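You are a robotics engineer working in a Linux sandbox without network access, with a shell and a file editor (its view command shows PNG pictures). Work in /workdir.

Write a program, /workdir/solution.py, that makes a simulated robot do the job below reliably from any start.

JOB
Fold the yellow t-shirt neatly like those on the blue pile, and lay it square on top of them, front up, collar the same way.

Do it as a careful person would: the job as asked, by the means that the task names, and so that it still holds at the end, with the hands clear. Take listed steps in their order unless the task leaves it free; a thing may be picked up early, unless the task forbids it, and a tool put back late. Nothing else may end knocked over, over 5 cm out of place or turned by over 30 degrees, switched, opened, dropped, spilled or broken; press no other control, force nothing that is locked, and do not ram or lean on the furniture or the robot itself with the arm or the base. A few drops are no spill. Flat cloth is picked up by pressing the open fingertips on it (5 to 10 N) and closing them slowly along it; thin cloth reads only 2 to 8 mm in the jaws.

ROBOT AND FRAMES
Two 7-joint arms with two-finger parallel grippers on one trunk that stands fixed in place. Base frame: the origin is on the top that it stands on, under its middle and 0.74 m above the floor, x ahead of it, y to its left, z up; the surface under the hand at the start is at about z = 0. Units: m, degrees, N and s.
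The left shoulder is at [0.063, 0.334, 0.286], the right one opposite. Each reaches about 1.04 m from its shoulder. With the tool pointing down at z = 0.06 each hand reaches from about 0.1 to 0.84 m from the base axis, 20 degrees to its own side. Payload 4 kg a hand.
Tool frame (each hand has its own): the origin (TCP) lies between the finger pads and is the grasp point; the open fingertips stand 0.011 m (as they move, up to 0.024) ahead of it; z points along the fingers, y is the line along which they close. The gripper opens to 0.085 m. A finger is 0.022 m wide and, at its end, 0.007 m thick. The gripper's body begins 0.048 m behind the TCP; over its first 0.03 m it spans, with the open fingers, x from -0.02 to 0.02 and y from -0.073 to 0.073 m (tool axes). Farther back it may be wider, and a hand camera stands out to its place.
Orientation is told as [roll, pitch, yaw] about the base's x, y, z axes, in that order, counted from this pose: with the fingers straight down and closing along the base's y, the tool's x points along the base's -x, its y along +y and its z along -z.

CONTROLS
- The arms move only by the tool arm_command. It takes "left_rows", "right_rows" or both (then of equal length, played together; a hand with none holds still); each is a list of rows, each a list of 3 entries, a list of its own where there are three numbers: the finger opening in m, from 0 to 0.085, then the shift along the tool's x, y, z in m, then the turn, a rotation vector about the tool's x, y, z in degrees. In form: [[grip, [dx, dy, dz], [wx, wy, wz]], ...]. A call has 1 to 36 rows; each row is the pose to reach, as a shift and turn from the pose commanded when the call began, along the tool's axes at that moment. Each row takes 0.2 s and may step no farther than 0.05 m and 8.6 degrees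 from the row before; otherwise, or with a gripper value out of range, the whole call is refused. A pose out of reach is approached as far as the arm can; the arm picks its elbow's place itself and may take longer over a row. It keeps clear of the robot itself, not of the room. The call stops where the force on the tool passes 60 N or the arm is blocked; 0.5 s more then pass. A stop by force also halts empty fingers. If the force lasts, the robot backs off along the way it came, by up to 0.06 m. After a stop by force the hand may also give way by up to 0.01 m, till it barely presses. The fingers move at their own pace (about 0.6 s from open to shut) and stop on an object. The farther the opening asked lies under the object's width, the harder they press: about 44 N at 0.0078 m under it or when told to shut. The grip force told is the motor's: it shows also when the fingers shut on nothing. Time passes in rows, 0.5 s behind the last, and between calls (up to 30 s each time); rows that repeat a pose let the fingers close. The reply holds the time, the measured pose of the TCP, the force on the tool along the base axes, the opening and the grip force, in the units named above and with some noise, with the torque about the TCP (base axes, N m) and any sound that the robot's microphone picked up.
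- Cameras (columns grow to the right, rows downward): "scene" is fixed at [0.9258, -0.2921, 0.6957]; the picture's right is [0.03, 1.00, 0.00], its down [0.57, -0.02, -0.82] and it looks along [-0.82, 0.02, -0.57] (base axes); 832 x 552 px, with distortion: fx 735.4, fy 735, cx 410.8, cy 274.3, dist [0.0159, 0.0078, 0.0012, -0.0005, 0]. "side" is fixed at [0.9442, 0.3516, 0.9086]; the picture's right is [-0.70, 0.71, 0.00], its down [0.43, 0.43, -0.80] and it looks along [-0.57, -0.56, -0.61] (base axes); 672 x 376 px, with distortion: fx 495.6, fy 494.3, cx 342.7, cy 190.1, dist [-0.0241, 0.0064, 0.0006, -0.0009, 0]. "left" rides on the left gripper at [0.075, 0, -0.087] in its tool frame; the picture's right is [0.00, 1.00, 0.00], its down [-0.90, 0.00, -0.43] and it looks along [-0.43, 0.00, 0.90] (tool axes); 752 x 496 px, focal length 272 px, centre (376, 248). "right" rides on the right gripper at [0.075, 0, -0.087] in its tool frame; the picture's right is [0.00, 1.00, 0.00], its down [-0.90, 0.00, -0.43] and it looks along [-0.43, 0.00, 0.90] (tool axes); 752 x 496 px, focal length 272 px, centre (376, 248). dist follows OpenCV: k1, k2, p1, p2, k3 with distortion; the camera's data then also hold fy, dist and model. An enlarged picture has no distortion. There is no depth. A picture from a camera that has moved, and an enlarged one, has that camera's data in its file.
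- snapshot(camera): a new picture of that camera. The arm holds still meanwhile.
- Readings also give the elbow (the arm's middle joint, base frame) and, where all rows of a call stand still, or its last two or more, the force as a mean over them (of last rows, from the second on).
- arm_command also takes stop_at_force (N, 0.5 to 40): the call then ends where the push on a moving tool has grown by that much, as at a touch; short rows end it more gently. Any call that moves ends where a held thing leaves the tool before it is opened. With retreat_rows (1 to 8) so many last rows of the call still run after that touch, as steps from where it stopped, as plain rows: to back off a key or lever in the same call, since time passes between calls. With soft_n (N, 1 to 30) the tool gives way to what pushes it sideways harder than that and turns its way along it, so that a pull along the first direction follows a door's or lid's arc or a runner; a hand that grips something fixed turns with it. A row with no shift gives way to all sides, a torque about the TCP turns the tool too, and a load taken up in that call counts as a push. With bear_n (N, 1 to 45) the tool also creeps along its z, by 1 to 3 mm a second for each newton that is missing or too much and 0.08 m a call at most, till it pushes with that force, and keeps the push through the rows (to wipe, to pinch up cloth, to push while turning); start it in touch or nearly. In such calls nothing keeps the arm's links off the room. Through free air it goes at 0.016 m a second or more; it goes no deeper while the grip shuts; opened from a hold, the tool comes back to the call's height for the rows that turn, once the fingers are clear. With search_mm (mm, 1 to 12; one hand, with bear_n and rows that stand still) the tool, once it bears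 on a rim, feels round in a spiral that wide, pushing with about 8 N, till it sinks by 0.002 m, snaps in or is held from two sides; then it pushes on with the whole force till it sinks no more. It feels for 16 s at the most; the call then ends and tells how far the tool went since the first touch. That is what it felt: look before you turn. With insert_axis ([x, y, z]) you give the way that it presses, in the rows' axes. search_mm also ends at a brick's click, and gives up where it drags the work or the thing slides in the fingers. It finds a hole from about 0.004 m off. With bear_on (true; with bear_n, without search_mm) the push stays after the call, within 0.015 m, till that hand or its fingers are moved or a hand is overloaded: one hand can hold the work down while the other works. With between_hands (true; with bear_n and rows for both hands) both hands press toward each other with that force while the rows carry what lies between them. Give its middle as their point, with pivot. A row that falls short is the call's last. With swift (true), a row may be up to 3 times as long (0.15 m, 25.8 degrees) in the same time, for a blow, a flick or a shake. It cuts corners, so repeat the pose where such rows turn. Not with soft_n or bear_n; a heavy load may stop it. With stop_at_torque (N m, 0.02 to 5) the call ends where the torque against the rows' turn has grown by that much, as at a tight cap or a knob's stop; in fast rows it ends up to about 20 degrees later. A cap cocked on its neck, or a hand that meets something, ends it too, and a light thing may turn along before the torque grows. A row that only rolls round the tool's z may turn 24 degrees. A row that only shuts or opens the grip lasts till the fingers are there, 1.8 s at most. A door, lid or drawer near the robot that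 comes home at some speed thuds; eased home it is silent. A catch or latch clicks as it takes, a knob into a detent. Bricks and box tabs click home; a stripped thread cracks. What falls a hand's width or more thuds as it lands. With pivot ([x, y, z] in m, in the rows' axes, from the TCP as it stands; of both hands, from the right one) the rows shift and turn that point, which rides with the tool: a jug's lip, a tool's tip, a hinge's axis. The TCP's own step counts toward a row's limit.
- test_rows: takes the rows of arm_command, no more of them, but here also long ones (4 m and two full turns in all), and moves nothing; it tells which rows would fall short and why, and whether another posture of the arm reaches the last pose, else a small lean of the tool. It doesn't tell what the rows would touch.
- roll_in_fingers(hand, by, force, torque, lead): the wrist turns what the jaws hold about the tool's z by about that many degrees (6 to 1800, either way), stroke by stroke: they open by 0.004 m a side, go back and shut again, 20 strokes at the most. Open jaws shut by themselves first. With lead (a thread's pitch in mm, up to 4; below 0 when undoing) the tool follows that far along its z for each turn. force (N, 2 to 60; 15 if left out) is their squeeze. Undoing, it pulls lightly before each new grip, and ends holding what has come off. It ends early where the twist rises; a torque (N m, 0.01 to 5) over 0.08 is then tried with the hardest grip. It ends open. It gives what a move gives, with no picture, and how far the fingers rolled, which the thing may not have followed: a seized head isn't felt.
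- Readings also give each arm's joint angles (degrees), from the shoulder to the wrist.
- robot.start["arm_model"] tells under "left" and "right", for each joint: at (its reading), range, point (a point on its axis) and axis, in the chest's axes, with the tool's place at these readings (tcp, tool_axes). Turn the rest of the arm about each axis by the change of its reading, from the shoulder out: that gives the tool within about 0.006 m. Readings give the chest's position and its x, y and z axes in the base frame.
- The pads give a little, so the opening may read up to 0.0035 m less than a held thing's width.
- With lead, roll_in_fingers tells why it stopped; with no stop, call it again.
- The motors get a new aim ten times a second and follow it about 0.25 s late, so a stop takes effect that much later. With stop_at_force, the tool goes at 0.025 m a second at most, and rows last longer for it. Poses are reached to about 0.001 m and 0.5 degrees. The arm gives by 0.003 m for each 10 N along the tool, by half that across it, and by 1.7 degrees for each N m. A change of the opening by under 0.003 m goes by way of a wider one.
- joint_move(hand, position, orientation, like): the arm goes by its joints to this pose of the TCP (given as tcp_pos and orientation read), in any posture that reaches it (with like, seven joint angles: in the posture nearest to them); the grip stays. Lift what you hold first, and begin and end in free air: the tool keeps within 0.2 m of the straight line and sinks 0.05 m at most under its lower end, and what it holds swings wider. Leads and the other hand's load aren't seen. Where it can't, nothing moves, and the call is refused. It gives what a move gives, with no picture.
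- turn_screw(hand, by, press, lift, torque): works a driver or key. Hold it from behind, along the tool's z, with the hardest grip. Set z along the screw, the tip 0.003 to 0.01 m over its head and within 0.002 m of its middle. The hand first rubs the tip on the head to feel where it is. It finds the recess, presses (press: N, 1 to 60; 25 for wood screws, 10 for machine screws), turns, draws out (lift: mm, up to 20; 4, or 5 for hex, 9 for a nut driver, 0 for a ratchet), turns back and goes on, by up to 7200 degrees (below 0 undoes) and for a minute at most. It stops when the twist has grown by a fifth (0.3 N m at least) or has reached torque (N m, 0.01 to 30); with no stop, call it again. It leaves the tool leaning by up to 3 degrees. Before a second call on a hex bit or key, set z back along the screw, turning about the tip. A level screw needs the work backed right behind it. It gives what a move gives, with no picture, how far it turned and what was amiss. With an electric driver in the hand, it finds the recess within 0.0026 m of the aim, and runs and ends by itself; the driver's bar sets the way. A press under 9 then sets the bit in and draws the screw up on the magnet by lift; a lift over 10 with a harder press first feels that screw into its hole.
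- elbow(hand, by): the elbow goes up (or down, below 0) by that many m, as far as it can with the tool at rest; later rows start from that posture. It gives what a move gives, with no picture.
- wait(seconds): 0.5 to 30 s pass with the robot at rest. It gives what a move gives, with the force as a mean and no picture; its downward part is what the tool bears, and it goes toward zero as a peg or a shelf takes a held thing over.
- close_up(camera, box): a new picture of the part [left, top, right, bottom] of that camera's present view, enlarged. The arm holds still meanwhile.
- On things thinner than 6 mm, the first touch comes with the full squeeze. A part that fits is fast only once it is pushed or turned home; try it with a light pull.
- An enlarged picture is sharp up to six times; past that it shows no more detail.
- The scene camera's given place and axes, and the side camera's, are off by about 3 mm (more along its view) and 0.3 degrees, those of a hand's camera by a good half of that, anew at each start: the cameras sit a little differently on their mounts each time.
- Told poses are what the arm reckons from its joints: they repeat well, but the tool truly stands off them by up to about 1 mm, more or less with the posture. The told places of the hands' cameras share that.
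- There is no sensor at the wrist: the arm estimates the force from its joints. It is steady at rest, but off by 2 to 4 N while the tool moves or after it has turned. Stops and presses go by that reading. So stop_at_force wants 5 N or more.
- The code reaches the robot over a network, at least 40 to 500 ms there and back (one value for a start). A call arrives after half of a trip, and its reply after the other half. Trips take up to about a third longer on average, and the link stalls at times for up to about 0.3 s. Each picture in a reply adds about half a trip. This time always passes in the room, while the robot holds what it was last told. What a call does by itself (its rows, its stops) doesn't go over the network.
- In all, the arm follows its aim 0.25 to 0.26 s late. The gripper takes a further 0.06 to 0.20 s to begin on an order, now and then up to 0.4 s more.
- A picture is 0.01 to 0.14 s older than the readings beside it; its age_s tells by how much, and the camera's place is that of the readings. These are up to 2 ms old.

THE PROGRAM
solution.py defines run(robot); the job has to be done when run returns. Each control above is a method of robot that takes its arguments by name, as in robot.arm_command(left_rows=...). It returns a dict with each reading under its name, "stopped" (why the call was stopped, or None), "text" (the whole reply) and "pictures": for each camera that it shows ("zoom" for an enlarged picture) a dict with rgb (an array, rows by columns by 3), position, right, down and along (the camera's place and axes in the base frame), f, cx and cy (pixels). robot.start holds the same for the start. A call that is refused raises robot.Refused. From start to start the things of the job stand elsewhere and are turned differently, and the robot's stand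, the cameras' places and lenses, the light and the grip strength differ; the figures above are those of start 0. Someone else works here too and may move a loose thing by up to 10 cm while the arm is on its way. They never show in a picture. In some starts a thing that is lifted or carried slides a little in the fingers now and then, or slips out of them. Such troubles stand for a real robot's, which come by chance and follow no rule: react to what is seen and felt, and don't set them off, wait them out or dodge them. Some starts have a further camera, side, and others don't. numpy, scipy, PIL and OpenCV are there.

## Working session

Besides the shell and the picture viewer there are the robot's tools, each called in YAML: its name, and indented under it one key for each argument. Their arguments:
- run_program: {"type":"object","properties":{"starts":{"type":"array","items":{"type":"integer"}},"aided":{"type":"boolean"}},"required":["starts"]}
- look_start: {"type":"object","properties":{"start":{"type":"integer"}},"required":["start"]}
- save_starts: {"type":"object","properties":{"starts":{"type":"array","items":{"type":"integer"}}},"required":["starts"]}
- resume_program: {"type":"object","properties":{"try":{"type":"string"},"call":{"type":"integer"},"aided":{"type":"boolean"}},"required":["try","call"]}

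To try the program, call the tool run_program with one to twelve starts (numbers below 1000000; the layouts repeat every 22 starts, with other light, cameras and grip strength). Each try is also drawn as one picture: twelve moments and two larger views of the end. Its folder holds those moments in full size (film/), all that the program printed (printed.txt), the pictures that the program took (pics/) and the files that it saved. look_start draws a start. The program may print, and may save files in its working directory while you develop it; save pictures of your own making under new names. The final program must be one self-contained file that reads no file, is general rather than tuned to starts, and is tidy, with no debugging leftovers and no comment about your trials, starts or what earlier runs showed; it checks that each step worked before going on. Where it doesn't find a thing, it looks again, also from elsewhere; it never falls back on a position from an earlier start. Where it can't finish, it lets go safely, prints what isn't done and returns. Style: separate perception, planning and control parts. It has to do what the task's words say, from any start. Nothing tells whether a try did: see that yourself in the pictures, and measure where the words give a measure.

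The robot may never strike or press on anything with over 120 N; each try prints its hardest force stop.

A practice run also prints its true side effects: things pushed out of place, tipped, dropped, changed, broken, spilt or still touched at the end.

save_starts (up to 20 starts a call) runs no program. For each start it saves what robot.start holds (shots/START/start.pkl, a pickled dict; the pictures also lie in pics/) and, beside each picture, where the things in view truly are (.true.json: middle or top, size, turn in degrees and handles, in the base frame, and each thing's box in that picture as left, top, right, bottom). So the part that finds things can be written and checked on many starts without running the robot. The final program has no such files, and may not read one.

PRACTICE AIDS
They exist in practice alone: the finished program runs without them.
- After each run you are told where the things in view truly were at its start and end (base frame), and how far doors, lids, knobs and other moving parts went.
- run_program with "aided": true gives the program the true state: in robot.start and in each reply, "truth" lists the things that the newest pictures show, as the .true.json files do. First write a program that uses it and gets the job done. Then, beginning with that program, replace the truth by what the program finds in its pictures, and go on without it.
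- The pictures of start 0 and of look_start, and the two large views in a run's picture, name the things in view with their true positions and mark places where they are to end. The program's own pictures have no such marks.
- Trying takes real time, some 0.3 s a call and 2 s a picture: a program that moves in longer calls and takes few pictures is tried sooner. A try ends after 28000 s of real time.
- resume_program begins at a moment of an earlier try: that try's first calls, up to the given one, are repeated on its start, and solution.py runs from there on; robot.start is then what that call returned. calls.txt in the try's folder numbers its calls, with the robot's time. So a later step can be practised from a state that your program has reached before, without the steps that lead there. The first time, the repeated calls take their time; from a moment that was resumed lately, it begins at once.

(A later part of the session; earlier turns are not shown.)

View /workdir/dev/m.png

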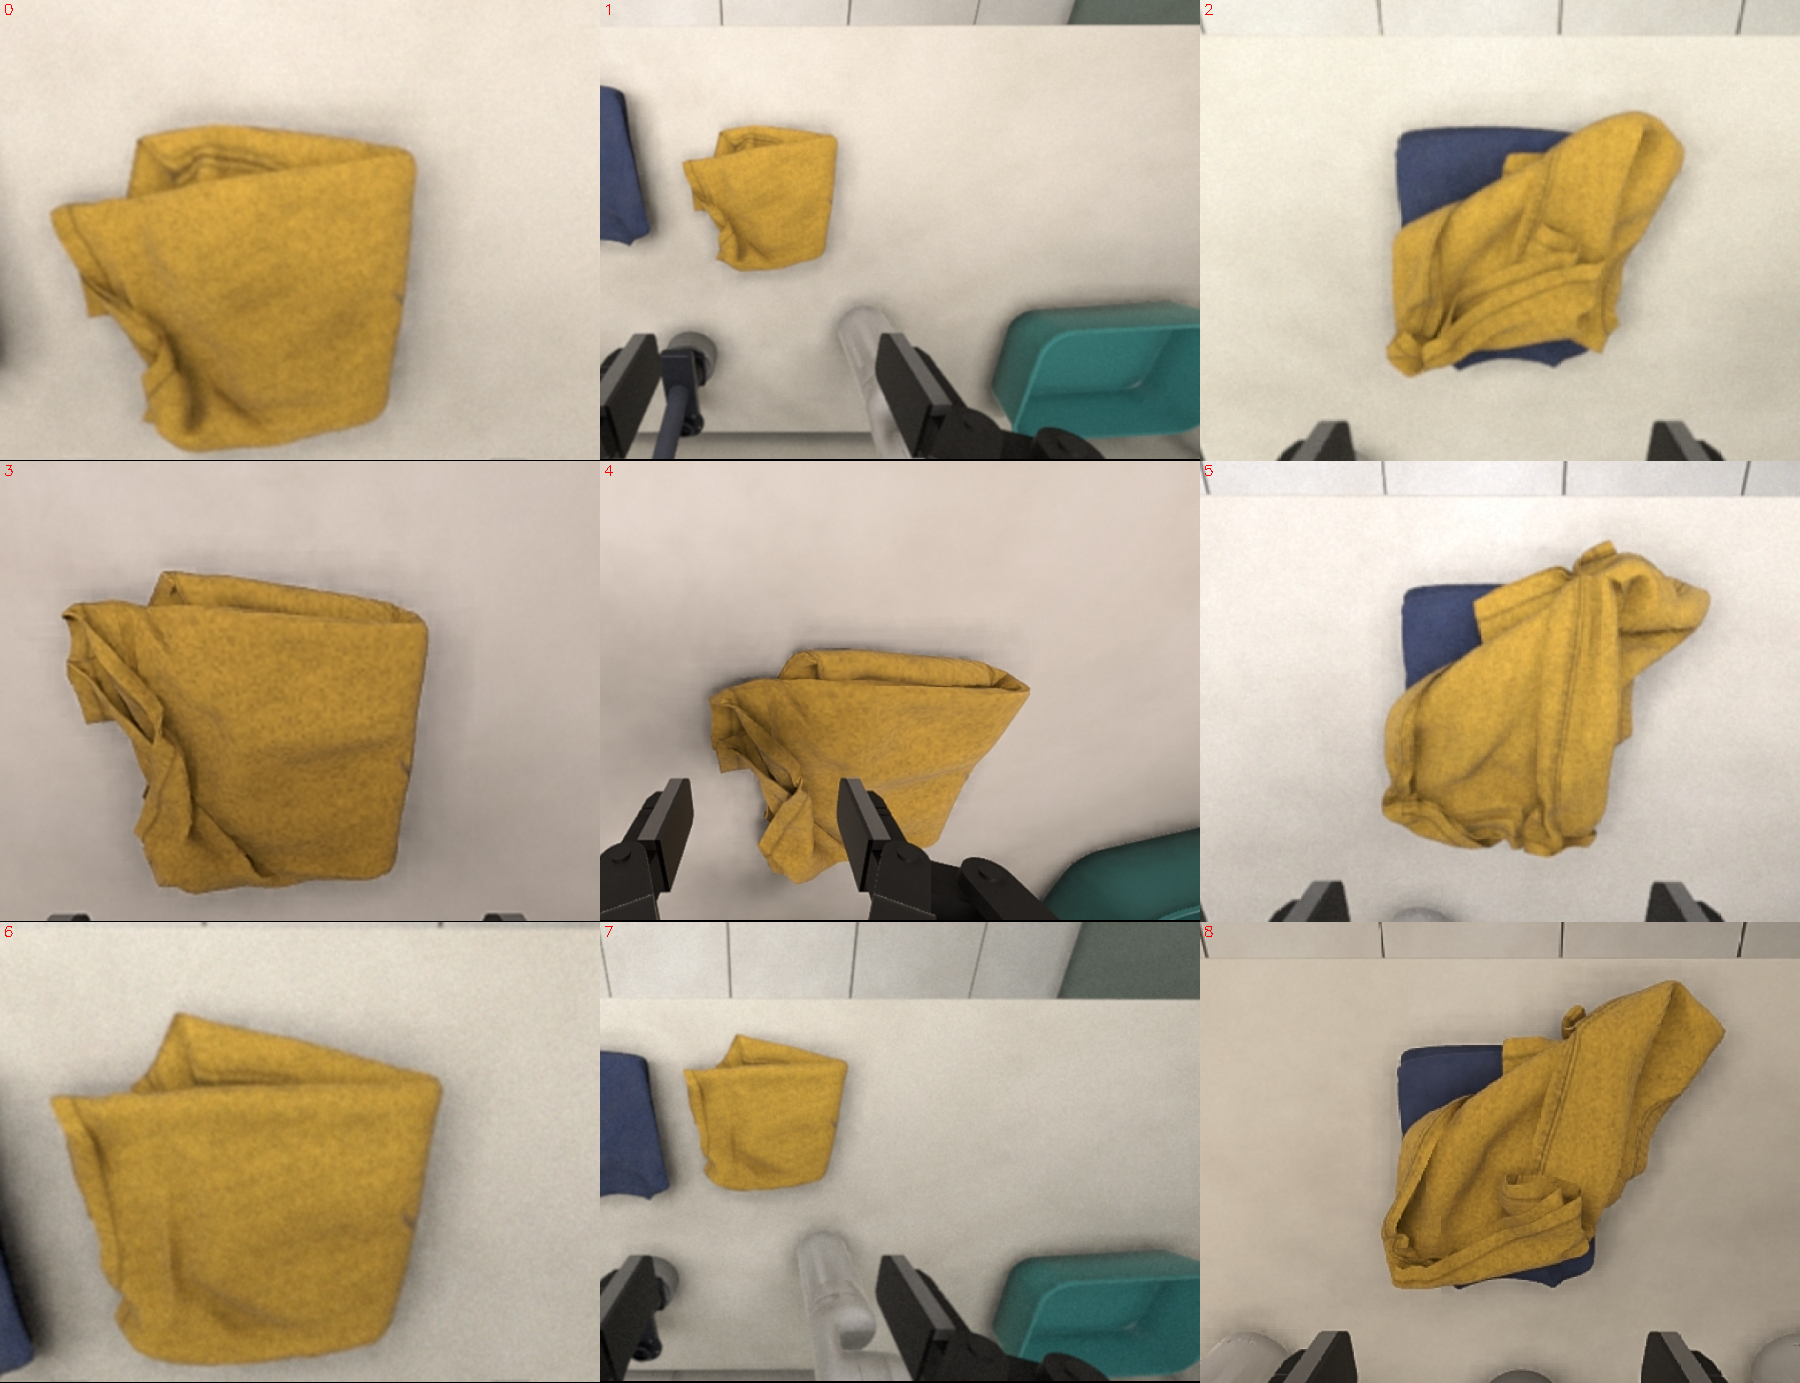

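```bash
cd /workdir; ls; ls src dev runs; wc -l src/*.py; cat build.py
```

```text
build.py
dev
log.txt
pics
runs
shots
solution.py
src
start0
dev:
base.py
e1.py
e2.py
e3.py
e4.py
geo.py
m.png
m2.png
mock.py
mont.py
ov.py
st.py
t.py
t2.py

runs:
003_start0
004_start0
004_start1
004_start3
004_start5
005_start0
005_start11
005_start12
005_start13
005_start2
005_start20
005_start3
005_start7
006_start0
006_start1
006_start16
006_start17
006_start18
006_start20
006_start21
006_start3
006_start4
006_start6
006_start7
006_start9
007_start17
007_start20
007_start3
008_start22
008_start23
008_start24
008_start25
008_start26
008_start27
008_start28
008_start29
008_start38
008_start39
008_start42
008_start43

src:
a_head.py
b_see.py
c_kin.py
d_plan.py
e_arms.py
f_job.py
   71 src/a_head.py
  389 src/b_see.py
  117 src/c_kin.py
  192 src/d_plan.py
  108 src/e_arms.py
  261 src/f_job.py
 1138 total
import sys,glob,re
s=''.join(open(f).read() for f in sorted(glob.glob('/workdir/src/*.py')))
if 'final' in sys.argv: s=''.join(l for l in s.splitlines(True) if not l.rstrip().endswith('# dev'))
open('/workdir/solution.py','w').write(s); compile(s,'s','exec'); print(len(s.splitlines()),'lines')
```

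```bash
cd /workdir; cat src/a_head.py src/b_see.py
```

```text
"""Fold the yellow t-shirt like those on the blue pile and lay it on top of them."""
from contextlib import suppress
from dataclasses import dataclass, replace
import time, pickle, traceback  # dev

import cv2
import numpy as np
from numpy.linalg import norm
from scipy import ndimage
from scipy.optimize import least_squares
from scipy.spatial.transform import Rotation

LEFT, RIGHT = HANDS = ("left", "right")

# The cut of the shirt in m, across from its middle line and up from its hem.
HALF_BODY = 0.16
ARMPIT_UP = 0.245
SLEEVE_TIP = (0.245, 0.335)
CUFF = 0.096
LENGTH = 0.445
T0 = time.time(); np.set_printoptions(precision=3, suppress=True, legacy='1.25')  # dev
def log(*a):  # dev
    with open("log.txt", "a") as f: print(*[np.round(x, 4) if isinstance(x, (np.ndarray, float)) else x for x in a], file=f)  # dev


# ---------------------------------------------------------------------------
# Geometry
# ---------------------------------------------------------------------------

def unit(angle):
    return np.array([np.cos(np.radians(angle)), np.sin(np.radians(angle))])


def heading(vector):
    return np.degrees(np.arctan2(vector[1], vector[0]))


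def normal(vector):
    """The vector turned a quarter to the left."""
    return np.array([-vector[1], vector[0]])


def direction(vector):
    return vector / max(norm(vector), 1e-9)


def at(xy, z):
    return np.array([xy[0], xy[1], z], float)


def nearest_turn(angle, to, period=360.0):
    return to + (angle - to + period / 2) % period - period / 2


def angle_between(a, b):
    return np.degrees(np.arccos(np.clip((np.trace(a.T @ b) - 1) / 2, -1, 1)))


def fit_line(points):
    """A point on the line through the points, its direction along them, and their scatter."""
    fit = cv2.fitLine(np.float32(points * 1000), cv2.DIST_HUBER, 0, 0.01, 0.001).ravel().astype(float)
    way, point = fit[:2], fit[2:] / 1000
    if way @ (points[-1] - points[0]) < 0:
        way = -way
    return point, way, np.sqrt(np.mean(((points - point) @ normal(way)) ** 2))


def crossing(point_a, way_a, point_b, way_b):
    return point_a + way_a * ((point_b - point_a) @ normal(way_b)) / (way_a @ normal(way_b))


# ---------------------------------------------------------------------------
# Perception: pictures and the map of the table
# ---------------------------------------------------------------------------

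CELL = 0.002
MAP_ORIGIN = np.array([-0.06, -1.0])
MAP_SHAPE = (440, 850)
CLOTH_LEVEL = 0.004
FINGERS_IN_PICTURE = np.array([[0, 496], [0, 440], [90, 365], [165, 355], [245, 274], [507, 274], [587, 355],
                               [662, 365], [752, 440], [752, 496]])


def project(picture, points):
    """Pixels of base-frame points in a hand camera's picture."""
    offset = points - picture["position"]
    depth = np.maximum(offset @ picture["along"], 1e-3)
    return np.stack([picture["f"] * (offset @ picture["right"]) / depth + picture["cx"] - 0.5,
                     picture["f"] * (offset @ picture["down"]) / depth + picture["cy"] - 0.5], -1)


def unproject(picture, pixels, z):
    """Where the rays of these pixels meet the level z."""
    slopes = (pixels + 0.5 - [picture["cx"], picture["cy"]]) / picture["f"]
    rays = slopes @ np.array([picture["right"], picture["down"]]) + picture["along"]
    eye = np.asarray(picture["position"])
    return eye[:2] + rays[:, :2] * ((z - eye[2]) / np.minimum(rays[:, 2:], -1e-3))


def map_points(z):
    rows, columns = np.indices(MAP_SHAPE, np.float32)
    return np.dstack([MAP_ORIGIN[0] + CELL * rows, MAP_ORIGIN[1] + CELL * columns, np.full(MAP_SHAPE, z)])


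def clear_of_fingers(picture):
    return cv2.fillPoly(np.ones(picture["rgb"].shape[:2], np.uint8), [FINGERS_IN_PICTURE], 0)


def balanced(picture):
    """The picture's colours relative to the pale table and floor."""
    rgb = cv2.GaussianBlur(np.float32(picture["rgb"]), (0, 0), 0.7) + 4
    sample = rgb[::4, ::4].reshape(-1, 3)
    pale = sample[(sample.min(1) > 0.62 * sample.max(1)) & (sample.min(1) > 70)]
    return rgb / (np.median(pale, axis=0) if len(pale) > 100 else 180)


def yellowness(rgb):
    return (rgb[..., 0] - rgb[..., 2]) / (rgb[..., 0] + 0.1)


def blueness(rgb):
    return (rgb[..., 2] - np.maximum(rgb[..., 0], rgb[..., 1])) / (rgb[..., 2] + 0.03)


def largest_patch(mask):
    """The largest connected part of a mask with its holes filled, and that part's border."""
    mask = cv2.morphologyEx(np.uint8(mask), cv2.MORPH_OPEN, np.ones((3, 3), np.uint8))
    borders = cv2.findContours(mask, cv2.RETR_EXTERNAL, cv2.CHAIN_APPROX_NONE)[0]
    if not borders:
        return mask > 0, np.zeros((0, 2), int)
    border = max(borders, key=cv2.contourArea)
    return cv2.drawContours(np.zeros_like(mask), [border], 0, 1, -1) > 0, border[:, 0]


class TopView:
    """A hand camera's picture redrawn as a map of one level: rows run along x, columns along y."""

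    def __init__(self, picture, level=CLOTH_LEVEL):
        self.level = level
        pixels = np.float32(project(picture, map_points(level)))
        self.seen = cv2.remap(clear_of_fingers(picture), pixels, None, cv2.INTER_NEAREST) > 0
        self.rgb = cv2.remap(np.float32(balanced(picture)), pixels, None, cv2.INTER_LINEAR,
                             borderMode=cv2.BORDER_REPLICATE)
        self.yellow = self.seen & (yellowness(self.rgb) > 0.33)
        self.red = self.yellow & (self.rgb[..., 1] < 0.5 * self.rgb[..., 0])


def sample(image, points):
    """Values of a map at base-frame points."""
    cells = (np.asarray(points) - MAP_ORIGIN) / CELL
    return ndimage.map_coordinates(image, np.moveaxis(cells, -1, 0), output=np.float32, order=1)


def patch_points(origin, way_a, span_a, way_b, span_b, pitch=0.004):
    a, b = np.meshgrid(np.arange(*span_a, pitch), np.arange(*span_b, pitch), indexing="ij")
    return origin + a[..., None] * way_a + b[..., None] * way_b


def find_table_edge(picture):
    """The x of the table's front edge: the nearest long break in its plain top. None if there is none."""
    view = TopView(picture, 0.0)
    plain = view.seen & (view.rgb.min(2) > 0.45) & (np.abs(yellowness(view.rgb)) < 0.2)
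    plain = ndimage.binary_erosion(ndimage.binary_closing(plain, iterations=3), iterations=6)
    smooth = cv2.blur(np.log(view.rgb), (25, 2))
    change = np.abs(np.roll(smooth, -2, 0) - np.roll(smooth, 1, 0)).max(2)
    width = plain.sum(1)
    share = ((change > 0.022) & plain).sum(1) / np.maximum(width, 120)
    strength = (np.minimum(change, 0.2) * plain).sum(1) / np.maximum(width, 120)
    x = MAP_ORIGIN[0] + CELL * np.arange(MAP_SHAPE[0])
    rows = np.flatnonzero((share > 0.35) & (x > 0.3))
    if not len(rows):
        return None
    return x[rows[0] + np.argmax(strength[rows[0]:rows[0] + 4])]


# ---------------------------------------------------------------------------
# Perception: the shirt
# ---------------------------------------------------------------------------

@dataclass
class Side:
    """One side of the shirt lying flat: its hem corner and the ways to the collar and off the cloth."""
    corner: np.ndarray
    up: np.ndarray
    out: np.ndarray

    def point(self, across, up):
        return self.corner + (across - HALF_BODY) * self.out + up * self.up

    def coordinates(self, points):
        return (points - self.corner) @ self.out + HALF_BODY, (points - self.corner) @ self.up


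@dataclass
class Cuff:
    """The end of a sleeve: its outer corner, the way along it from there, and the way off the cloth."""
    tip: np.ndarray
    along: np.ndarray
    out: np.ndarray
    score: float


class Cloth:
    """The shirt's silhouette in a top view. Its outline runs anticlockwise, a point for each cell."""

    def __init__(self, view, table_edge):
        self.view = view
        on_table = MAP_ORIGIN[0] + CELL * np.arange(MAP_SHAPE[0]) < table_edge + 0.06
        self.mask, border = largest_patch(view.yellow & on_table[:, None])
        self.area = self.mask.sum() * CELL ** 2
        self.found = self.area > 0.004
        if not self.found:
            return
        self.centre = MAP_ORIGIN + CELL * np.argwhere(self.mask).mean(0)
        self.whole = (ndimage.binary_dilation(self.mask, iterations=2) & ~view.seen).sum() < 15
        self.print_shows = (view.red & self.mask).sum() * CELL ** 2 > 2e-4
        points = MAP_ORIGIN + CELL * ndimage.gaussian_filter1d(border[:, ::-1] * 1.0, 1.0, axis=0, mode="wrap")
        if cv2.contourArea(np.float32(points), True) < 0:
            points = points[::-1]
        run = np.r_[0, np.cumsum(norm(np.diff(points, axis=0), axis=1))]
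        self.outline = np.column_stack([np.interp(np.arange(0, run[-1], CELL), run, part) for part in points.T])

    def stretch(self, index, start, end):
        """The outline from start to end, both counted in m from the point with this index."""
        steps = np.arange(round(start / CELL), round(end / CELL), 1 if end > start else -1)
        return self.outline[(index + steps) % len(self.outline)]

    def bends(self, leg):
        """How sharply the outline turns at each point, in degrees; corners count up, notches down."""
        count = round(leg / CELL)
        before = self.outline - np.roll(self.outline, count, 0)
        after = np.roll(self.outline, -count, 0) - self.outline
        return nearest_turn(heading(after.T) - heading(before.T), 0)

    def corners(self, leg, least):
        bends = self.bends(leg)
        peaks = bends == ndimage.maximum_filter1d(bends, 2 * round(leg / CELL) + 1, mode="wrap")
        return np.flatnonzero(peaks & (bends > least))

    def cover(self, origin, way_a, span_a, way_b, span_b):
        """The share of a rectangle that the cloth covers."""
        return sample(self.mask, patch_points(origin, way_a, span_a, way_b, span_b)).mean()

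    def farthest_from(self, point):
        return self.outline[np.argmax(norm(self.outline - point, axis=1))]

    def rim(self, start, way):
        """Where the cloth ends on the way from a point inside it."""
        points = start + np.arange(0, 0.5, 0.001)[:, None] * way
        return points[np.argmax(sample(self.mask, points) < 0.5)]

    def unmoved_at(self, point, view):
        """Whether a newer view shows the cloth round this point where it was."""
        points = patch_points(point, unit(0), (-0.05, 0.05), unit(90), (-0.05, 0.05))
        both = np.minimum(sample(self.view.seen, points), sample(view.seen, points)) > 0.5
        changed = np.abs(sample(self.view.yellow, points) - sample(view.yellow, points)) > 0.5
        log("    changed", float((changed & both).sum() / max(both.sum(), 1)), "seen", float(both.mean()))  # dev
        return (changed & both).sum() <= 0.2 * both.sum()


def stitch_contrast(cloth, start, end, out):
    """How clearly a dark line of stitches runs just inside this edge of the cloth."""
    points = patch_points(start, -out, (0.002, 0.028), direction(end - start), (0.012, norm(end - start) - 0.012), 0.001)
    shade = np.log(sample(cloth.view.rgb[..., 0], points))
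    dips = np.minimum(shade[:-8], shade[8:]) - shade[4:-4]
    return np.median(ndimage.maximum_filter1d(ndimage.uniform_filter1d(dips, 12, axis=1), 3, axis=0), axis=1).max()


def find_cuffs(cloth):
    """Sleeve ends on the outline, the clearest first: short hemmed edges between two corners."""
    corners, bends = cloth.corners(0.016, 45), cloth.bends(0.016)
    cuffs = []
    for first, second in zip(corners, np.roll(corners, -1)):
        a, b = cloth.outline[first], cloth.outline[second]
        run = (second - first) % len(cloth.outline) * CELL
        if not 0.7 * CUFF < norm(b - a) < 1.25 * CUFF or run > 1.2 * norm(b - a):
            continue
        _, way, scatter = fit_line(cloth.stretch(first, 0.008, run - 0.008))
        out = -normal(way)
        score = (min(stitch_contrast(cloth, a, b, out), 0.1) / 0.1 - scatter / 0.005
                 - abs(norm(b - a) - CUFF) / 0.05 - max(0, 75 - min(bends[first], bends[second])) / 40)
        # A sleeve's upper edge is longer than its lower one, so the tip is the corner farther from a notch.
        notches = np.flatnonzero(bends < -30)
        before = ((first - notches) % len(bends)).min(initial=len(bends))
        after = ((notches - second) % len(bends)).min(initial=len(bends))
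        cuffs.append(Cuff(a, way, out, score) if before > after else Cuff(b, -way, out, score))
    return sorted(cuffs, key=lambda cuff: -cuff.score)


def find_far_cuff(cloth, held):
    """The sleeve end of a shirt that has been drawn out by its other sleeve."""
    tip = cloth.farthest_from(held)
    pull = direction(tip - held)
    for cuff in find_cuffs(cloth):
        if cuff.out @ pull > 0.6 and norm(cuff.tip + CUFF / 2 * cuff.along - tip) < 0.065:
            return cuff
    along = normal(pull) * np.sign((cloth.centre - tip) @ normal(pull))
    return Cuff(tip, along, pull, -np.inf)


def find_hem(cloth, out):
    """The two corners of a hem that lies straight and faces about this way, anticlockwise, or None."""
    corners = cloth.corners(0.04, 55)
    for first, second in zip(corners, np.roll(corners, -1)):
        run = (second - first) % len(cloth.outline) * CELL
        if abs(run - 2 * HALF_BODY) > 0.07:
            continue
        _, way, scatter = fit_line(cloth.stretch(first, 0.015, run - 0.015))
        if scatter < 0.012 and -normal(way) @ out > 0.6:
            return [Side(sharp_corner(cloth, first), normal(way), -way), Side(sharp_corner(cloth, second), normal(way), way)]
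    return None


def sharp_corner(cloth, index):
    """Where the two edges that meet near this point of the outline would cross."""
    before, after = fit_line(cloth.stretch(index, -0.012, -0.06)), fit_line(cloth.stretch(index, 0.012, 0.06))
    return crossing(*before[:2], *after[:2]) if abs(before[1] @ after[1]) < 0.7 else cloth.outline[index]


def find_square_corners(cloth):
    """Right-angled corners between long straight edges, each read both ways as a hem corner."""
    sides = []
    for index in cloth.corners(0.05, 55):
        point_a, way_a, scatter_a = fit_line(cloth.stretch(index, -0.025, -0.15))
        point_b, way_b, scatter_b = fit_line(cloth.stretch(index, 0.025, 0.15))
        if max(scatter_a, scatter_b) < 0.005 and abs(way_a @ way_b) < 0.35:
            corner = crossing(point_a, way_a, point_b, way_b)
            sides += [Side(corner, way_a, normal(way_a)), Side(corner, way_b, -normal(way_b))]
    return sides


def find_side(cloth, up, out):
    """The side of the shirt that lies straight and runs about these ways, or None."""
    sides = [side for side in find_square_corners(cloth) if side.up @ up > 0.75 and side.out @ out > 0.75]
    return min(sides, key=lambda side: side.corner @ up, default=None)


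def find_sleeve(cloth, side):
    """The end of the sleeve on this side, or None if the sleeve does not lie spread out."""
    across, up = side.coordinates(cloth.outline)
    tip = cloth.outline[np.argmax(np.where((up > 0.2) & (up < 0.42), across + 0.2 * up, -np.inf))]
    if side.coordinates(tip)[0] < HALF_BODY + 0.04:
        return None
    for cuff in find_cuffs(cloth):
        if norm(cuff.tip - tip) < 0.03:
            return cuff
    return Cuff(tip, direction(-side.out - 1.7 * side.up), direction(1.7 * side.out - side.up), -np.inf)


# ---------------------------------------------------------------------------
# Perception: folded shirts
# ---------------------------------------------------------------------------

RIM_DROP = 0.01  # A folded shirt's rounded rim lies this far under its top.


@dataclass
class Box:
    """A folded shirt or a pile of them; up points to the collar."""
    centre: np.ndarray
    up: np.ndarray
    length: float
    width: float
    height: float = 0.0

    def point(self, up, left):
        return self.centre + up * self.up + left * normal(self.up)

    def corners(self):
        return np.array([self.point(a * self.length / 2, b * self.width / 2)
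                         for a, b in ((1, 1), (1, -1), (-1, -1), (-1, 1))])

    def beyond(self, points):
        """How far the points reach past the upper, lower, left and right edge."""
        ways = np.array([self.up, -self.up, normal(self.up), -normal(self.up)])
        return ((points - self.centre) @ ways.T).max(0) - np.repeat([self.length, self.width], 2) / 2


def pile_border(picture):
    """The pixels round the blue pile, or None unless all of it shows."""
    inner = ndimage.binary_erosion(clear_of_fingers(picture), iterations=2)
    blue = ndimage.binary_erosion(blueness(balanced(picture)) > 0.17)
    best, best_area = None, 0.02
    for border in cv2.findContours(np.uint8(ndimage.binary_dilation(blue, iterations=3)),
                                   cv2.RETR_EXTERNAL, cv2.CHAIN_APPROX_NONE)[0]:
        pixels = border[:, 0]
        ground = np.float32(unproject(picture, pixels, 0.0))
        area = cv2.contourArea(ground)
        if (best_area < area < 0.15 and area > 0.75 * np.prod(cv2.minAreaRect(ground)[1])
                and inner[pixels[:, 1], pixels[:, 0]].all()):
            best, best_area = pixels, area
    return best


def bounding_box(points, up):
    """The rectangle round the points whose up is nearest to the given way."""
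    angle = cv2.minAreaRect(np.float32(points * 1000))[2]
    up = unit(nearest_turn(angle, heading(up), 90))
    axes = np.array([up, normal(up)])
    low, high = (points @ axes.T).min(0), (points @ axes.T).max(0)
    return Box((low + high) / 2 @ axes, up, *(high - low))


def fitted_box(cloth, up):
    """The rectangle that the cloth's edges follow, leaving out what sticks out."""
    box = bounding_box(cloth.outline, up)
    shares = np.linspace(-0.4, 0.4, 17)
    for _ in range(2):
        left = normal(box.up)
        sides = [np.array([cloth.rim(box.point(share * box.length, 0), way) for share in shares]) for way in (left, -left)]
        ends = [np.array([cloth.rim(box.point(0, share * box.width), way) for share in shares]) for way in (box.up, -box.up)]
        up = direction(fit_line(sides[0])[1] + fit_line(sides[1])[1])
        top, bottom = np.median(ends @ up, axis=1)
        high, low = np.median(sides @ normal(up), axis=1)
        box = Box((top + bottom) / 2 * up + (high + low) / 2 * normal(up), up, top - bottom, high - low)
    return box


def collar_notch(points, box):
    """How far the outline falls back between the collar's two points at the box's upper end."""
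    up, left = (points - box.centre) @ box.up, (points - box.centre) @ normal(box.up)

    def reach(low, high):
        return up[(left > low) & (left < high)].max(initial=0.0)

    return (reach(0.03, 0.075) + reach(-0.075, -0.03)) / 2 - reach(-0.012, 0.012)


def find_pile(picture, height):
    """The top of the pile in a picture taken from about above it, or None."""
    border = pile_border(picture)
    if border is None:
        return None
    points = unproject(picture, border, height - RIM_DROP)
    box = max((bounding_box(points, unit(angle)) for angle in (0, 90, 180, 270)),
              key=lambda option: (option.length > option.width, collar_notch(points, option)))
    return replace(box, height=height)


def measure_pile(pictures):
    """The block that best fits the pile's silhouettes in pictures from different places, or None."""
    shown = [(picture, border) for picture in pictures if (border := pile_border(picture)) is not None]
    if len(shown) < 2:
        return None
    guess = find_pile(shown[-1][0], 0.04)
    ways = np.array([guess.up, -guess.up, normal(guess.up), -normal(guess.up)]).T

    def block(values):
        return Box(values[:2], guess.up, *values[2:])

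    def misfit(values):
        box = block(values)
        corners = np.array([at(corner, z) for corner in box.corners() for z in (0.0, box.height - RIM_DROP)])
        return np.concatenate([(unproject(picture, project(picture, corners), 0.0) @ ways).max(0)
                               - (unproject(picture, border, 0.0) @ ways).max(0) for picture, border in shown])

    start = np.r_[guess.centre, guess.length, guess.width, guess.height]
    return block(least_squares(misfit, start, loss="soft_l1", f_scale=0.003, x_scale=0.01).x)
```

```bash
cd /workdir; cat src/c_kin.py src/d_plan.py
```

```text
# ---------------------------------------------------------------------------
# Planning: poses and reach
# ---------------------------------------------------------------------------

SHUT, AJAR, OPEN = 0.0, 0.04, 0.085
FINGERTIP = 0.024
FINGERS_DOWN = np.diag([-1.0, 1.0, -1.0])
UPRIGHT = (0.0, 0.0)


def tilt(lean):
    return Rotation.from_rotvec([lean[1], -lean[0], 0.0], degrees=True).as_matrix()


@dataclass
class Pose:
    """A pose of a tool. Its camera looks towards the yaw and its jaws close across that.

    The lean is a vector in degrees: the way that the fingers point off the vertical.
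    """
    position: np.ndarray
    yaw: float
    grip: float = SHUT
    lean: np.ndarray = UPRIGHT

    def __post_init__(self):
        self.position, self.lean = np.array(self.position, float), np.array(self.lean, float)

    @property
    def axes(self):
        return tilt(self.lean) @ Rotation.from_euler("z", self.yaw, degrees=True).as_matrix() @ FINGERS_DOWN

    @property
    def fingertips(self):
        return self.position + FINGERTIP * self.axes[:, 2]

    def with_fingertips_at(self, point):
        return self.shifted(point - self.fingertips)

    def shifted(self, shift):
        return replace(self, position=self.position + shift)

    def towards(self, other, share):
        return Pose(*(a + share * (b - a) for a, b in zip(vars(self).values(), vars(other).values())))


class Chain:
    """The kinematics of one arm."""

    def __init__(self, model, chest):
        self.rest = np.array(model["at"], float)
        self.ranges = np.array(model["range"], float)
        self.points = np.array(model["point"]) + chest
        self.axes = np.array([direction(np.array(axis, float)) for axis in model["axis"]])
        self.tcp = np.array(model["tcp"]) + chest
        self.tool = Rotation.from_matrix(np.array(model["tool_axes"]).T).as_matrix()
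        self.shoulder = np.r_[self.points[0, :2], self.points[1, 2]]
        self.upper_arm = norm(self.points[3] - self.points[1])
        self.forearm = norm(self.points[5] - self.points[3])
        self.hand = norm(self.tcp - self.points[5])

    def forward(self, joints):
        """The tool's position and axes, and each joint's place and axis."""
        turns = Rotation.from_rotvec(self.axes * np.radians(joints - self.rest)[:, None]).as_matrix()
        rotation, shift = np.eye(3), np.zeros(3)
        points, axes = [], []
        for turn, point, axis in zip(turns, self.points, self.axes):
            points.append(rotation @ point + shift)
            axes.append(rotation @ axis)
            shift = shift + rotation @ (point - turn @ point)
            rotation = rotation @ turn
        return rotation @ self.tcp + shift, rotation @ self.tool, np.array(points), np.array(axes)

    def bearing(self, pose):
        """The heading from the shoulder to the wrist."""
        return heading(pose.position - self.hand * pose.axes[:, 2] - self.shoulder)

    def posture(self, pose):
        """Joint angles for the pose with the elbow up."""
        goal = pose.axes
        seeds = [np.array([self.bearing(pose) * self.axes[0, 2], 25, 0, 95, 0, 60, roll]) for roll in range(-150, 151, 60)]
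        joints = min(seeds, key=lambda seed: angle_between(self.forward(seed)[1], goal))
        for _ in range(40):
            position, tool, points, axes = self.forward(joints)
            error = np.r_[pose.position - position, 0.3 * Rotation.from_matrix(goal @ tool.T).as_rotvec()]
            if norm(error) < 3e-4:
                break
            jacobian = np.vstack([np.cross(axes, position - points).T, 0.3 * axes.T])
            jacobian[:, 2] = 0
            step = np.degrees(jacobian.T @ np.linalg.solve(jacobian @ jacobian.T + 1e-4 * np.eye(6), error))
            joints = np.clip(joints + step * 20 / max(np.abs(step).max(), 20), *self.ranges.T)
        self.residual = norm(error)  # dev
        return joints

    def at_ease(self, position, leans):
        """Which of these leans leave the elbow and the wrist well inside their ranges."""
        size = np.radians(norm(leans, axis=1))
        fingers = np.c_[np.radians(leans) * np.sinc(size / np.pi)[:, None], -np.cos(size)]
        wrist = position - self.hand * fingers - self.shoulder
        reach, radius = norm(wrist, axis=1), norm(wrist[:, :2], axis=1)
        cosine = (reach ** 2 + self.forearm ** 2 - self.upper_arm ** 2) / (2 * reach * self.forearm)
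        slope = np.arctan2(wrist[:, 2], radius) - np.arccos(np.clip(cosine, -1, 1))
        forearm = np.c_[wrist[:, :2] * (np.cos(slope) / radius)[:, None], np.sin(slope)]
        return ((reach > 0.258) & (radius > 0.2) & (reach < self.upper_arm + self.forearm - 0.02)
                & ((forearm * fingers).sum(1) > np.cos(np.radians(108))))

    def leaned(self, pose, level_jaws=False):
        """The pose leaning just as much more as the arm needs to reach it, or None."""
        offset = (pose.position - self.shoulder)[:2]
        way = direction(offset) * (1 if norm(offset) > 0.4 or pose.position[2] > 0.45 else -1)
        if level_jaws:
            way = unit(pose.yaw) * np.sign(unit(pose.yaw) @ way)
        leans = pose.lean + np.arange(0, 60, 0.5)[:, None] * way
        reached = self.at_ease(pose.position, leans)
        return replace(pose, lean=leans[np.argmax(reached)]) if reached.any() else None


# ---------------------------------------------------------------------------
# Planning: looks, pinches and the ways of the hands
# ---------------------------------------------------------------------------

INSET = 0.014
CORNER_INSET = 0.02
FINGER_WIDTH = 0.022
SLEEVE_HOLD = (0.223, 0.325)
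HEM_HOLD = (HALF_BODY - INSET, CORNER_INSET)
SIDE_HOLD_SPAN = 0.314


def view_pose(chain, target, height):
    """A pose from which the hand's camera sees the table round the target."""
    sideways = target[1] - chain.shoulder[1]
    x = max(target[0] + 0.015, chain.shoulder[0] + np.sqrt(max(0.28 ** 2 - sideways ** 2, 0.15 ** 2)))
    return Pose([x, target[1], height], 180, OPEN, (np.degrees(np.arctan2(target[0] + 0.015 - x, height + 0.09)), 0))


@dataclass
class Pinch:
    """A grip on the cloth just inside an edge: out is the heading off the cloth, level the height of its support."""
    point: np.ndarray
    out: float
    yaw: float
    lean: np.ndarray = UPRIGHT
    level: float = 0.0
    opening: float = AJAR

    def pose(self, height, grip):
        """The pose with the lowest edge of the shut fingertips this far over the support."""
        slant = np.radians(norm(self.lean))
        point = self.point + 0.006 * np.sin(2 * slant) * direction(np.array(self.lean))
        tips = at(point, self.level + height + FINGER_WIDTH / 2 * np.sin(slant))
        return Pose(tips, self.yaw, grip, self.lean).with_fingertips_at(tips)

    def approach(self):
        """Down onto the cloth, a light press, then shut."""
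        return [self.pose(height, grip) for height, grip in (
            (0.01, self.opening), (0.004, self.opening), (-0.0025, self.opening), (0.0, SHUT), (0.0, SHUT))]


def plan_pinch(chain, point, out, yaw_near, leeway=30, lean=0.0, level=0.0):
    """The most upright pinch across the edge that the arm reaches with both fingertips down, or None."""
    options = []
    for turn in range(-leeway, leeway + 1, 5):
        yaw = nearest_turn(heading(out) + 90, yaw_near, 180) + turn
        pinch = Pinch(point, heading(out) + turn, yaw, lean * unit(yaw), level)
        for _ in range(3):
            pose = chain.leaned(pinch.pose(0.0, SHUT), level_jaws=True)
            if pose is None:
                break
            pinch.lean = pose.lean
        if pose and 15 < yaw - chain.bearing(pose) < 345 and -55 < pinch.lean @ unit(yaw) < 25:
            options.append((abs(turn) + 2 * norm(pinch.lean), turn, pinch))
    return min(options)[2] if options else None


def cuff_point(cuff):
    return cuff.tip + CORNER_INSET * cuff.along - INSET * cuff.out


def first_hold(chain, cloth, wanted, edge, pile):
    """A pinch on a shirt that lies anyhow, near the wanted point if there is one, and whether it takes a sleeve."""
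    def pinch_at(point, out):
        on_pile = pile.beyond(point[None]).max() < 0.015
        if 0.14 < point[0] < edge - 0.005:
            return plan_pinch(chain, point, out, 140, 90, level=pile.height if on_pile else 0.0)
        return None

    far = norm(cloth.outline - cloth.centre, axis=1) if wanted is None else -norm(cloth.outline - wanted, axis=1)
    ends = cloth.outline[np.argsort(-far)]
    for cuff in find_cuffs(cloth):
        log("cuff", cuff)  # dev
        if cuff.score > -1.0 and (wanted is None or norm(cuff.tip - ends[0]) < 0.12):
            pinch = pinch_at(cuff_point(cuff), cuff.out)
            if pinch:
                return pinch, True
    for end in ends[::5]:
        out = direction(end - cloth.centre)
        pinch = pinch_at(end - CORNER_INSET * out, out)
        if pinch:
            return pinch, False
    return None, False


def fold_legs(pinches, hinge, out, height, start=0):
    """The way on which the hands turn a flap over the line through the hinge; out points to the flap."""
    legs = []
    for angle in (angle for angle in (25, 55, 90, 125, 155, 180) if angle >= start):
        leg, share = {}, angle / 180
        for hand, pinch in pinches.items():
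            length = (pinch.point - hinge) @ out
            swing = 2 * nearest_turn(heading(out) - pinch.out, 0)
            lean = np.array(pinch.lean) * (1 - share * max(0, 1 - 20 / max(norm(pinch.lean), 1)))
            tips = at(pinch.point - length * (1 - np.cos(np.radians(angle))) * out,
                      height * min(2 * share, 1) + 0.75 * length * np.sin(np.radians(angle)))
            leg[hand] = Pose(tips, pinch.yaw + share * swing, SHUT, lean).with_fingertips_at(tips)
        legs.append(leg)
    return legs


class Workplace:
    """The free part of the table to the right of the pile, and the ways of the hands over it."""

    def __init__(self, edge, pile, right_shoulder):
        self.edge = edge
        self.end = min(pile.corners()[:, 1].min() - 0.028, 0.1)
        self.middle = np.array([edge - 0.17, self.end - 0.28])
        self.near_fold_x = min(edge - 0.22, 0.23)
        # The first fold runs far enough in for the far sleeve to lie on the table, and past the right arm's foot.
        sleeve_y = min(self.end - 0.15, -0.16)
        anchor = np.array([edge - 0.335, sleeve_y])
        anchor[0] = max(anchor[0], right_shoulder[0] + 0.03)
        slant = max(0.0, heading([sleeve_y - right_shoulder[1], right_shoulder[0] + 0.056 - anchor[0]]))
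        up = unit(90 + min(slant, 15))
        out = -normal(up)
        self.far_side = Side(anchor - 0.3 * up + (pile.width / 2 + HALF_BODY) * out, up, out)

    def draw_out(self):
        """The right hand lifts the shirt by one point and trails it down along the table."""
        return [{RIGHT: Pose([self.middle[0], self.end - back, z], 90)}
                for back, z in ((0.03, 0.51), (0.13, 0.42), (0.24, 0.28), (0.4, 0.13), (0.52, 0.06))]

    def spread_by_sleeves(self):
        """Both hands hang the shirt in front of the table and draw it in over the edge."""
        return [{LEFT: Pose([self.edge + x, self.middle[1] + 0.21, z], 180, SHUT, (0, -lean)),
                 RIGHT: Pose([self.edge + x, self.middle[1] - 0.21, z], 90)}
                for x, z, lean in ((-0.12, 0.2, 0), (0.02, 0.43, 10), (0.05, 0.3, 10), (-0.15, 0.26, 20), (-0.27, 0.2, 28))]

    def side_hold(self, sleeve, hem):
        """The left hand at the sleeve, the right one as near to its place at the hem as the cloth lets it."""
        offset = hem - sleeve
        offset[1] = -np.sqrt(max(SIDE_HOLD_SPAN ** 2 - offset[0] ** 2 - offset[2] ** 2, 0.2 ** 2))
        return {LEFT: Pose(sleeve, 90, SHUT, (-8, -28)), RIGHT: Pose(sleeve + SIDE_HOLD_SPAN * direction(offset), 90)}

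    def turn_over(self, half_width):
        """Hanging from one side, the shirt is drawn in over the table's edge, face down."""
        sleeve = self.far_side.point(-half_width, SLEEVE_HOLD[1])
        hem = self.far_side.point(-half_width + 0.04, HEM_HOLD[1])
        lift = {LEFT: Pose([self.edge - 0.2, self.end - 0.04, 0.36], 150, SHUT, (0, -20)),
                RIGHT: Pose([self.edge - 0.02, self.end - 0.26, 0.28], 135)}
        hanging = [self.side_hold(at([self.edge + x, sleeve[1]], z + 0.09), at([self.edge + x, 0], z))
                   for x, z in ((0.03, 0.4), (0.06, 0.24), (-0.12, 0.19))]
        return [lift, *hanging, self.side_hold(at(sleeve, 0.22), at(hem, 0.145))]

    def set_down(self, hands):
        """Hands that hold the shirt bring all of it over the table and lower it."""
        sideways = {LEFT: 0.12, RIGHT: -0.12}
        return [{hand: Pose([self.edge - 0.22, self.middle[1] + sideways[hand] + y, z], 135) for hand in hands}
                for y, z in ((0.1, 0.42), (-0.05, 0.12))]


def bundle_pinches(bundle, cloth, pile):
    """Pinches through all layers at the two corners of the collar end; the outer fingertips reach lower."""
    side = -1 if normal(pile.up)[1] < 0 else 1
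    pinches = {}
    for hand, left in ((LEFT, -side), (RIGHT, side)):
        rim = cloth.rim(bundle.point(0, left * (bundle.width / 2 - 0.024)), bundle.up)
        opening, inset, tip, level = VARIANT  # dev
        pinches[hand] = Pinch(rim - inset * bundle.up, heading(bundle.up), nearest_turn(heading(bundle.up) + 90, 180),
                              -8 * left * normal(bundle.up) - tip * bundle.up, level, opening)
    return pinches


def pile_legs(pinches, bundle, pile):
    """The bundle is lifted by its collar end, turned, and laid on the pile with its fold first."""
    turn = nearest_turn(heading(-pile.up) - heading(bundle.up), 0)

    def leg(centre, share, back, z, lean):
        """The bundle turned by that share, its fold end at the centre, its held end that far back and up."""
        up = unit(heading(bundle.up) + share * turn)
        poses = {}
        for hand, pinch in pinches.items():
            offset = pinch.point - bundle.point(-bundle.length / 2, 0)
            length, left = offset @ bundle.up, offset @ normal(bundle.up)
            tips = at(centre + left * normal(up) - back * length * up, z + (1 - abs(back)) * length)
            poses[hand] = Pose(tips, pinch.yaw + share * turn, SHUT,
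                               -10 * np.sign(left) * normal(up) - lean * up).with_fingertips_at(tips)
        return poses

    start, goal = bundle.point(-bundle.length / 2, 0), pile.point(-bundle.length / 2 - 0.003, 0)
    lean = 15 if pile.corners()[:, 0].min() < 0.16 else 0
    aloft = [leg(bundle.centre + share * (goal - 0.025 * pile.up - bundle.centre), share, 0, pile.height + 0.04, 0)
             for share in (0, 0.25, 0.5, 0.75, 1)]
    return [leg(start, 0, -0.6, 0.035, 0), *aloft,
            leg(goal - 0.025 * pile.up, 1, 0, pile.height - 0.02, 0),
            leg(goal - 0.02 * pile.up, 1, 0.5, pile.height + 0.005, lean / 2),
            leg(goal - 0.015 * pile.up, 1, 0.9, pile.height + 0.015, lean),
            leg(goal, 1, 1, pile.height + 0.012, lean)]
```

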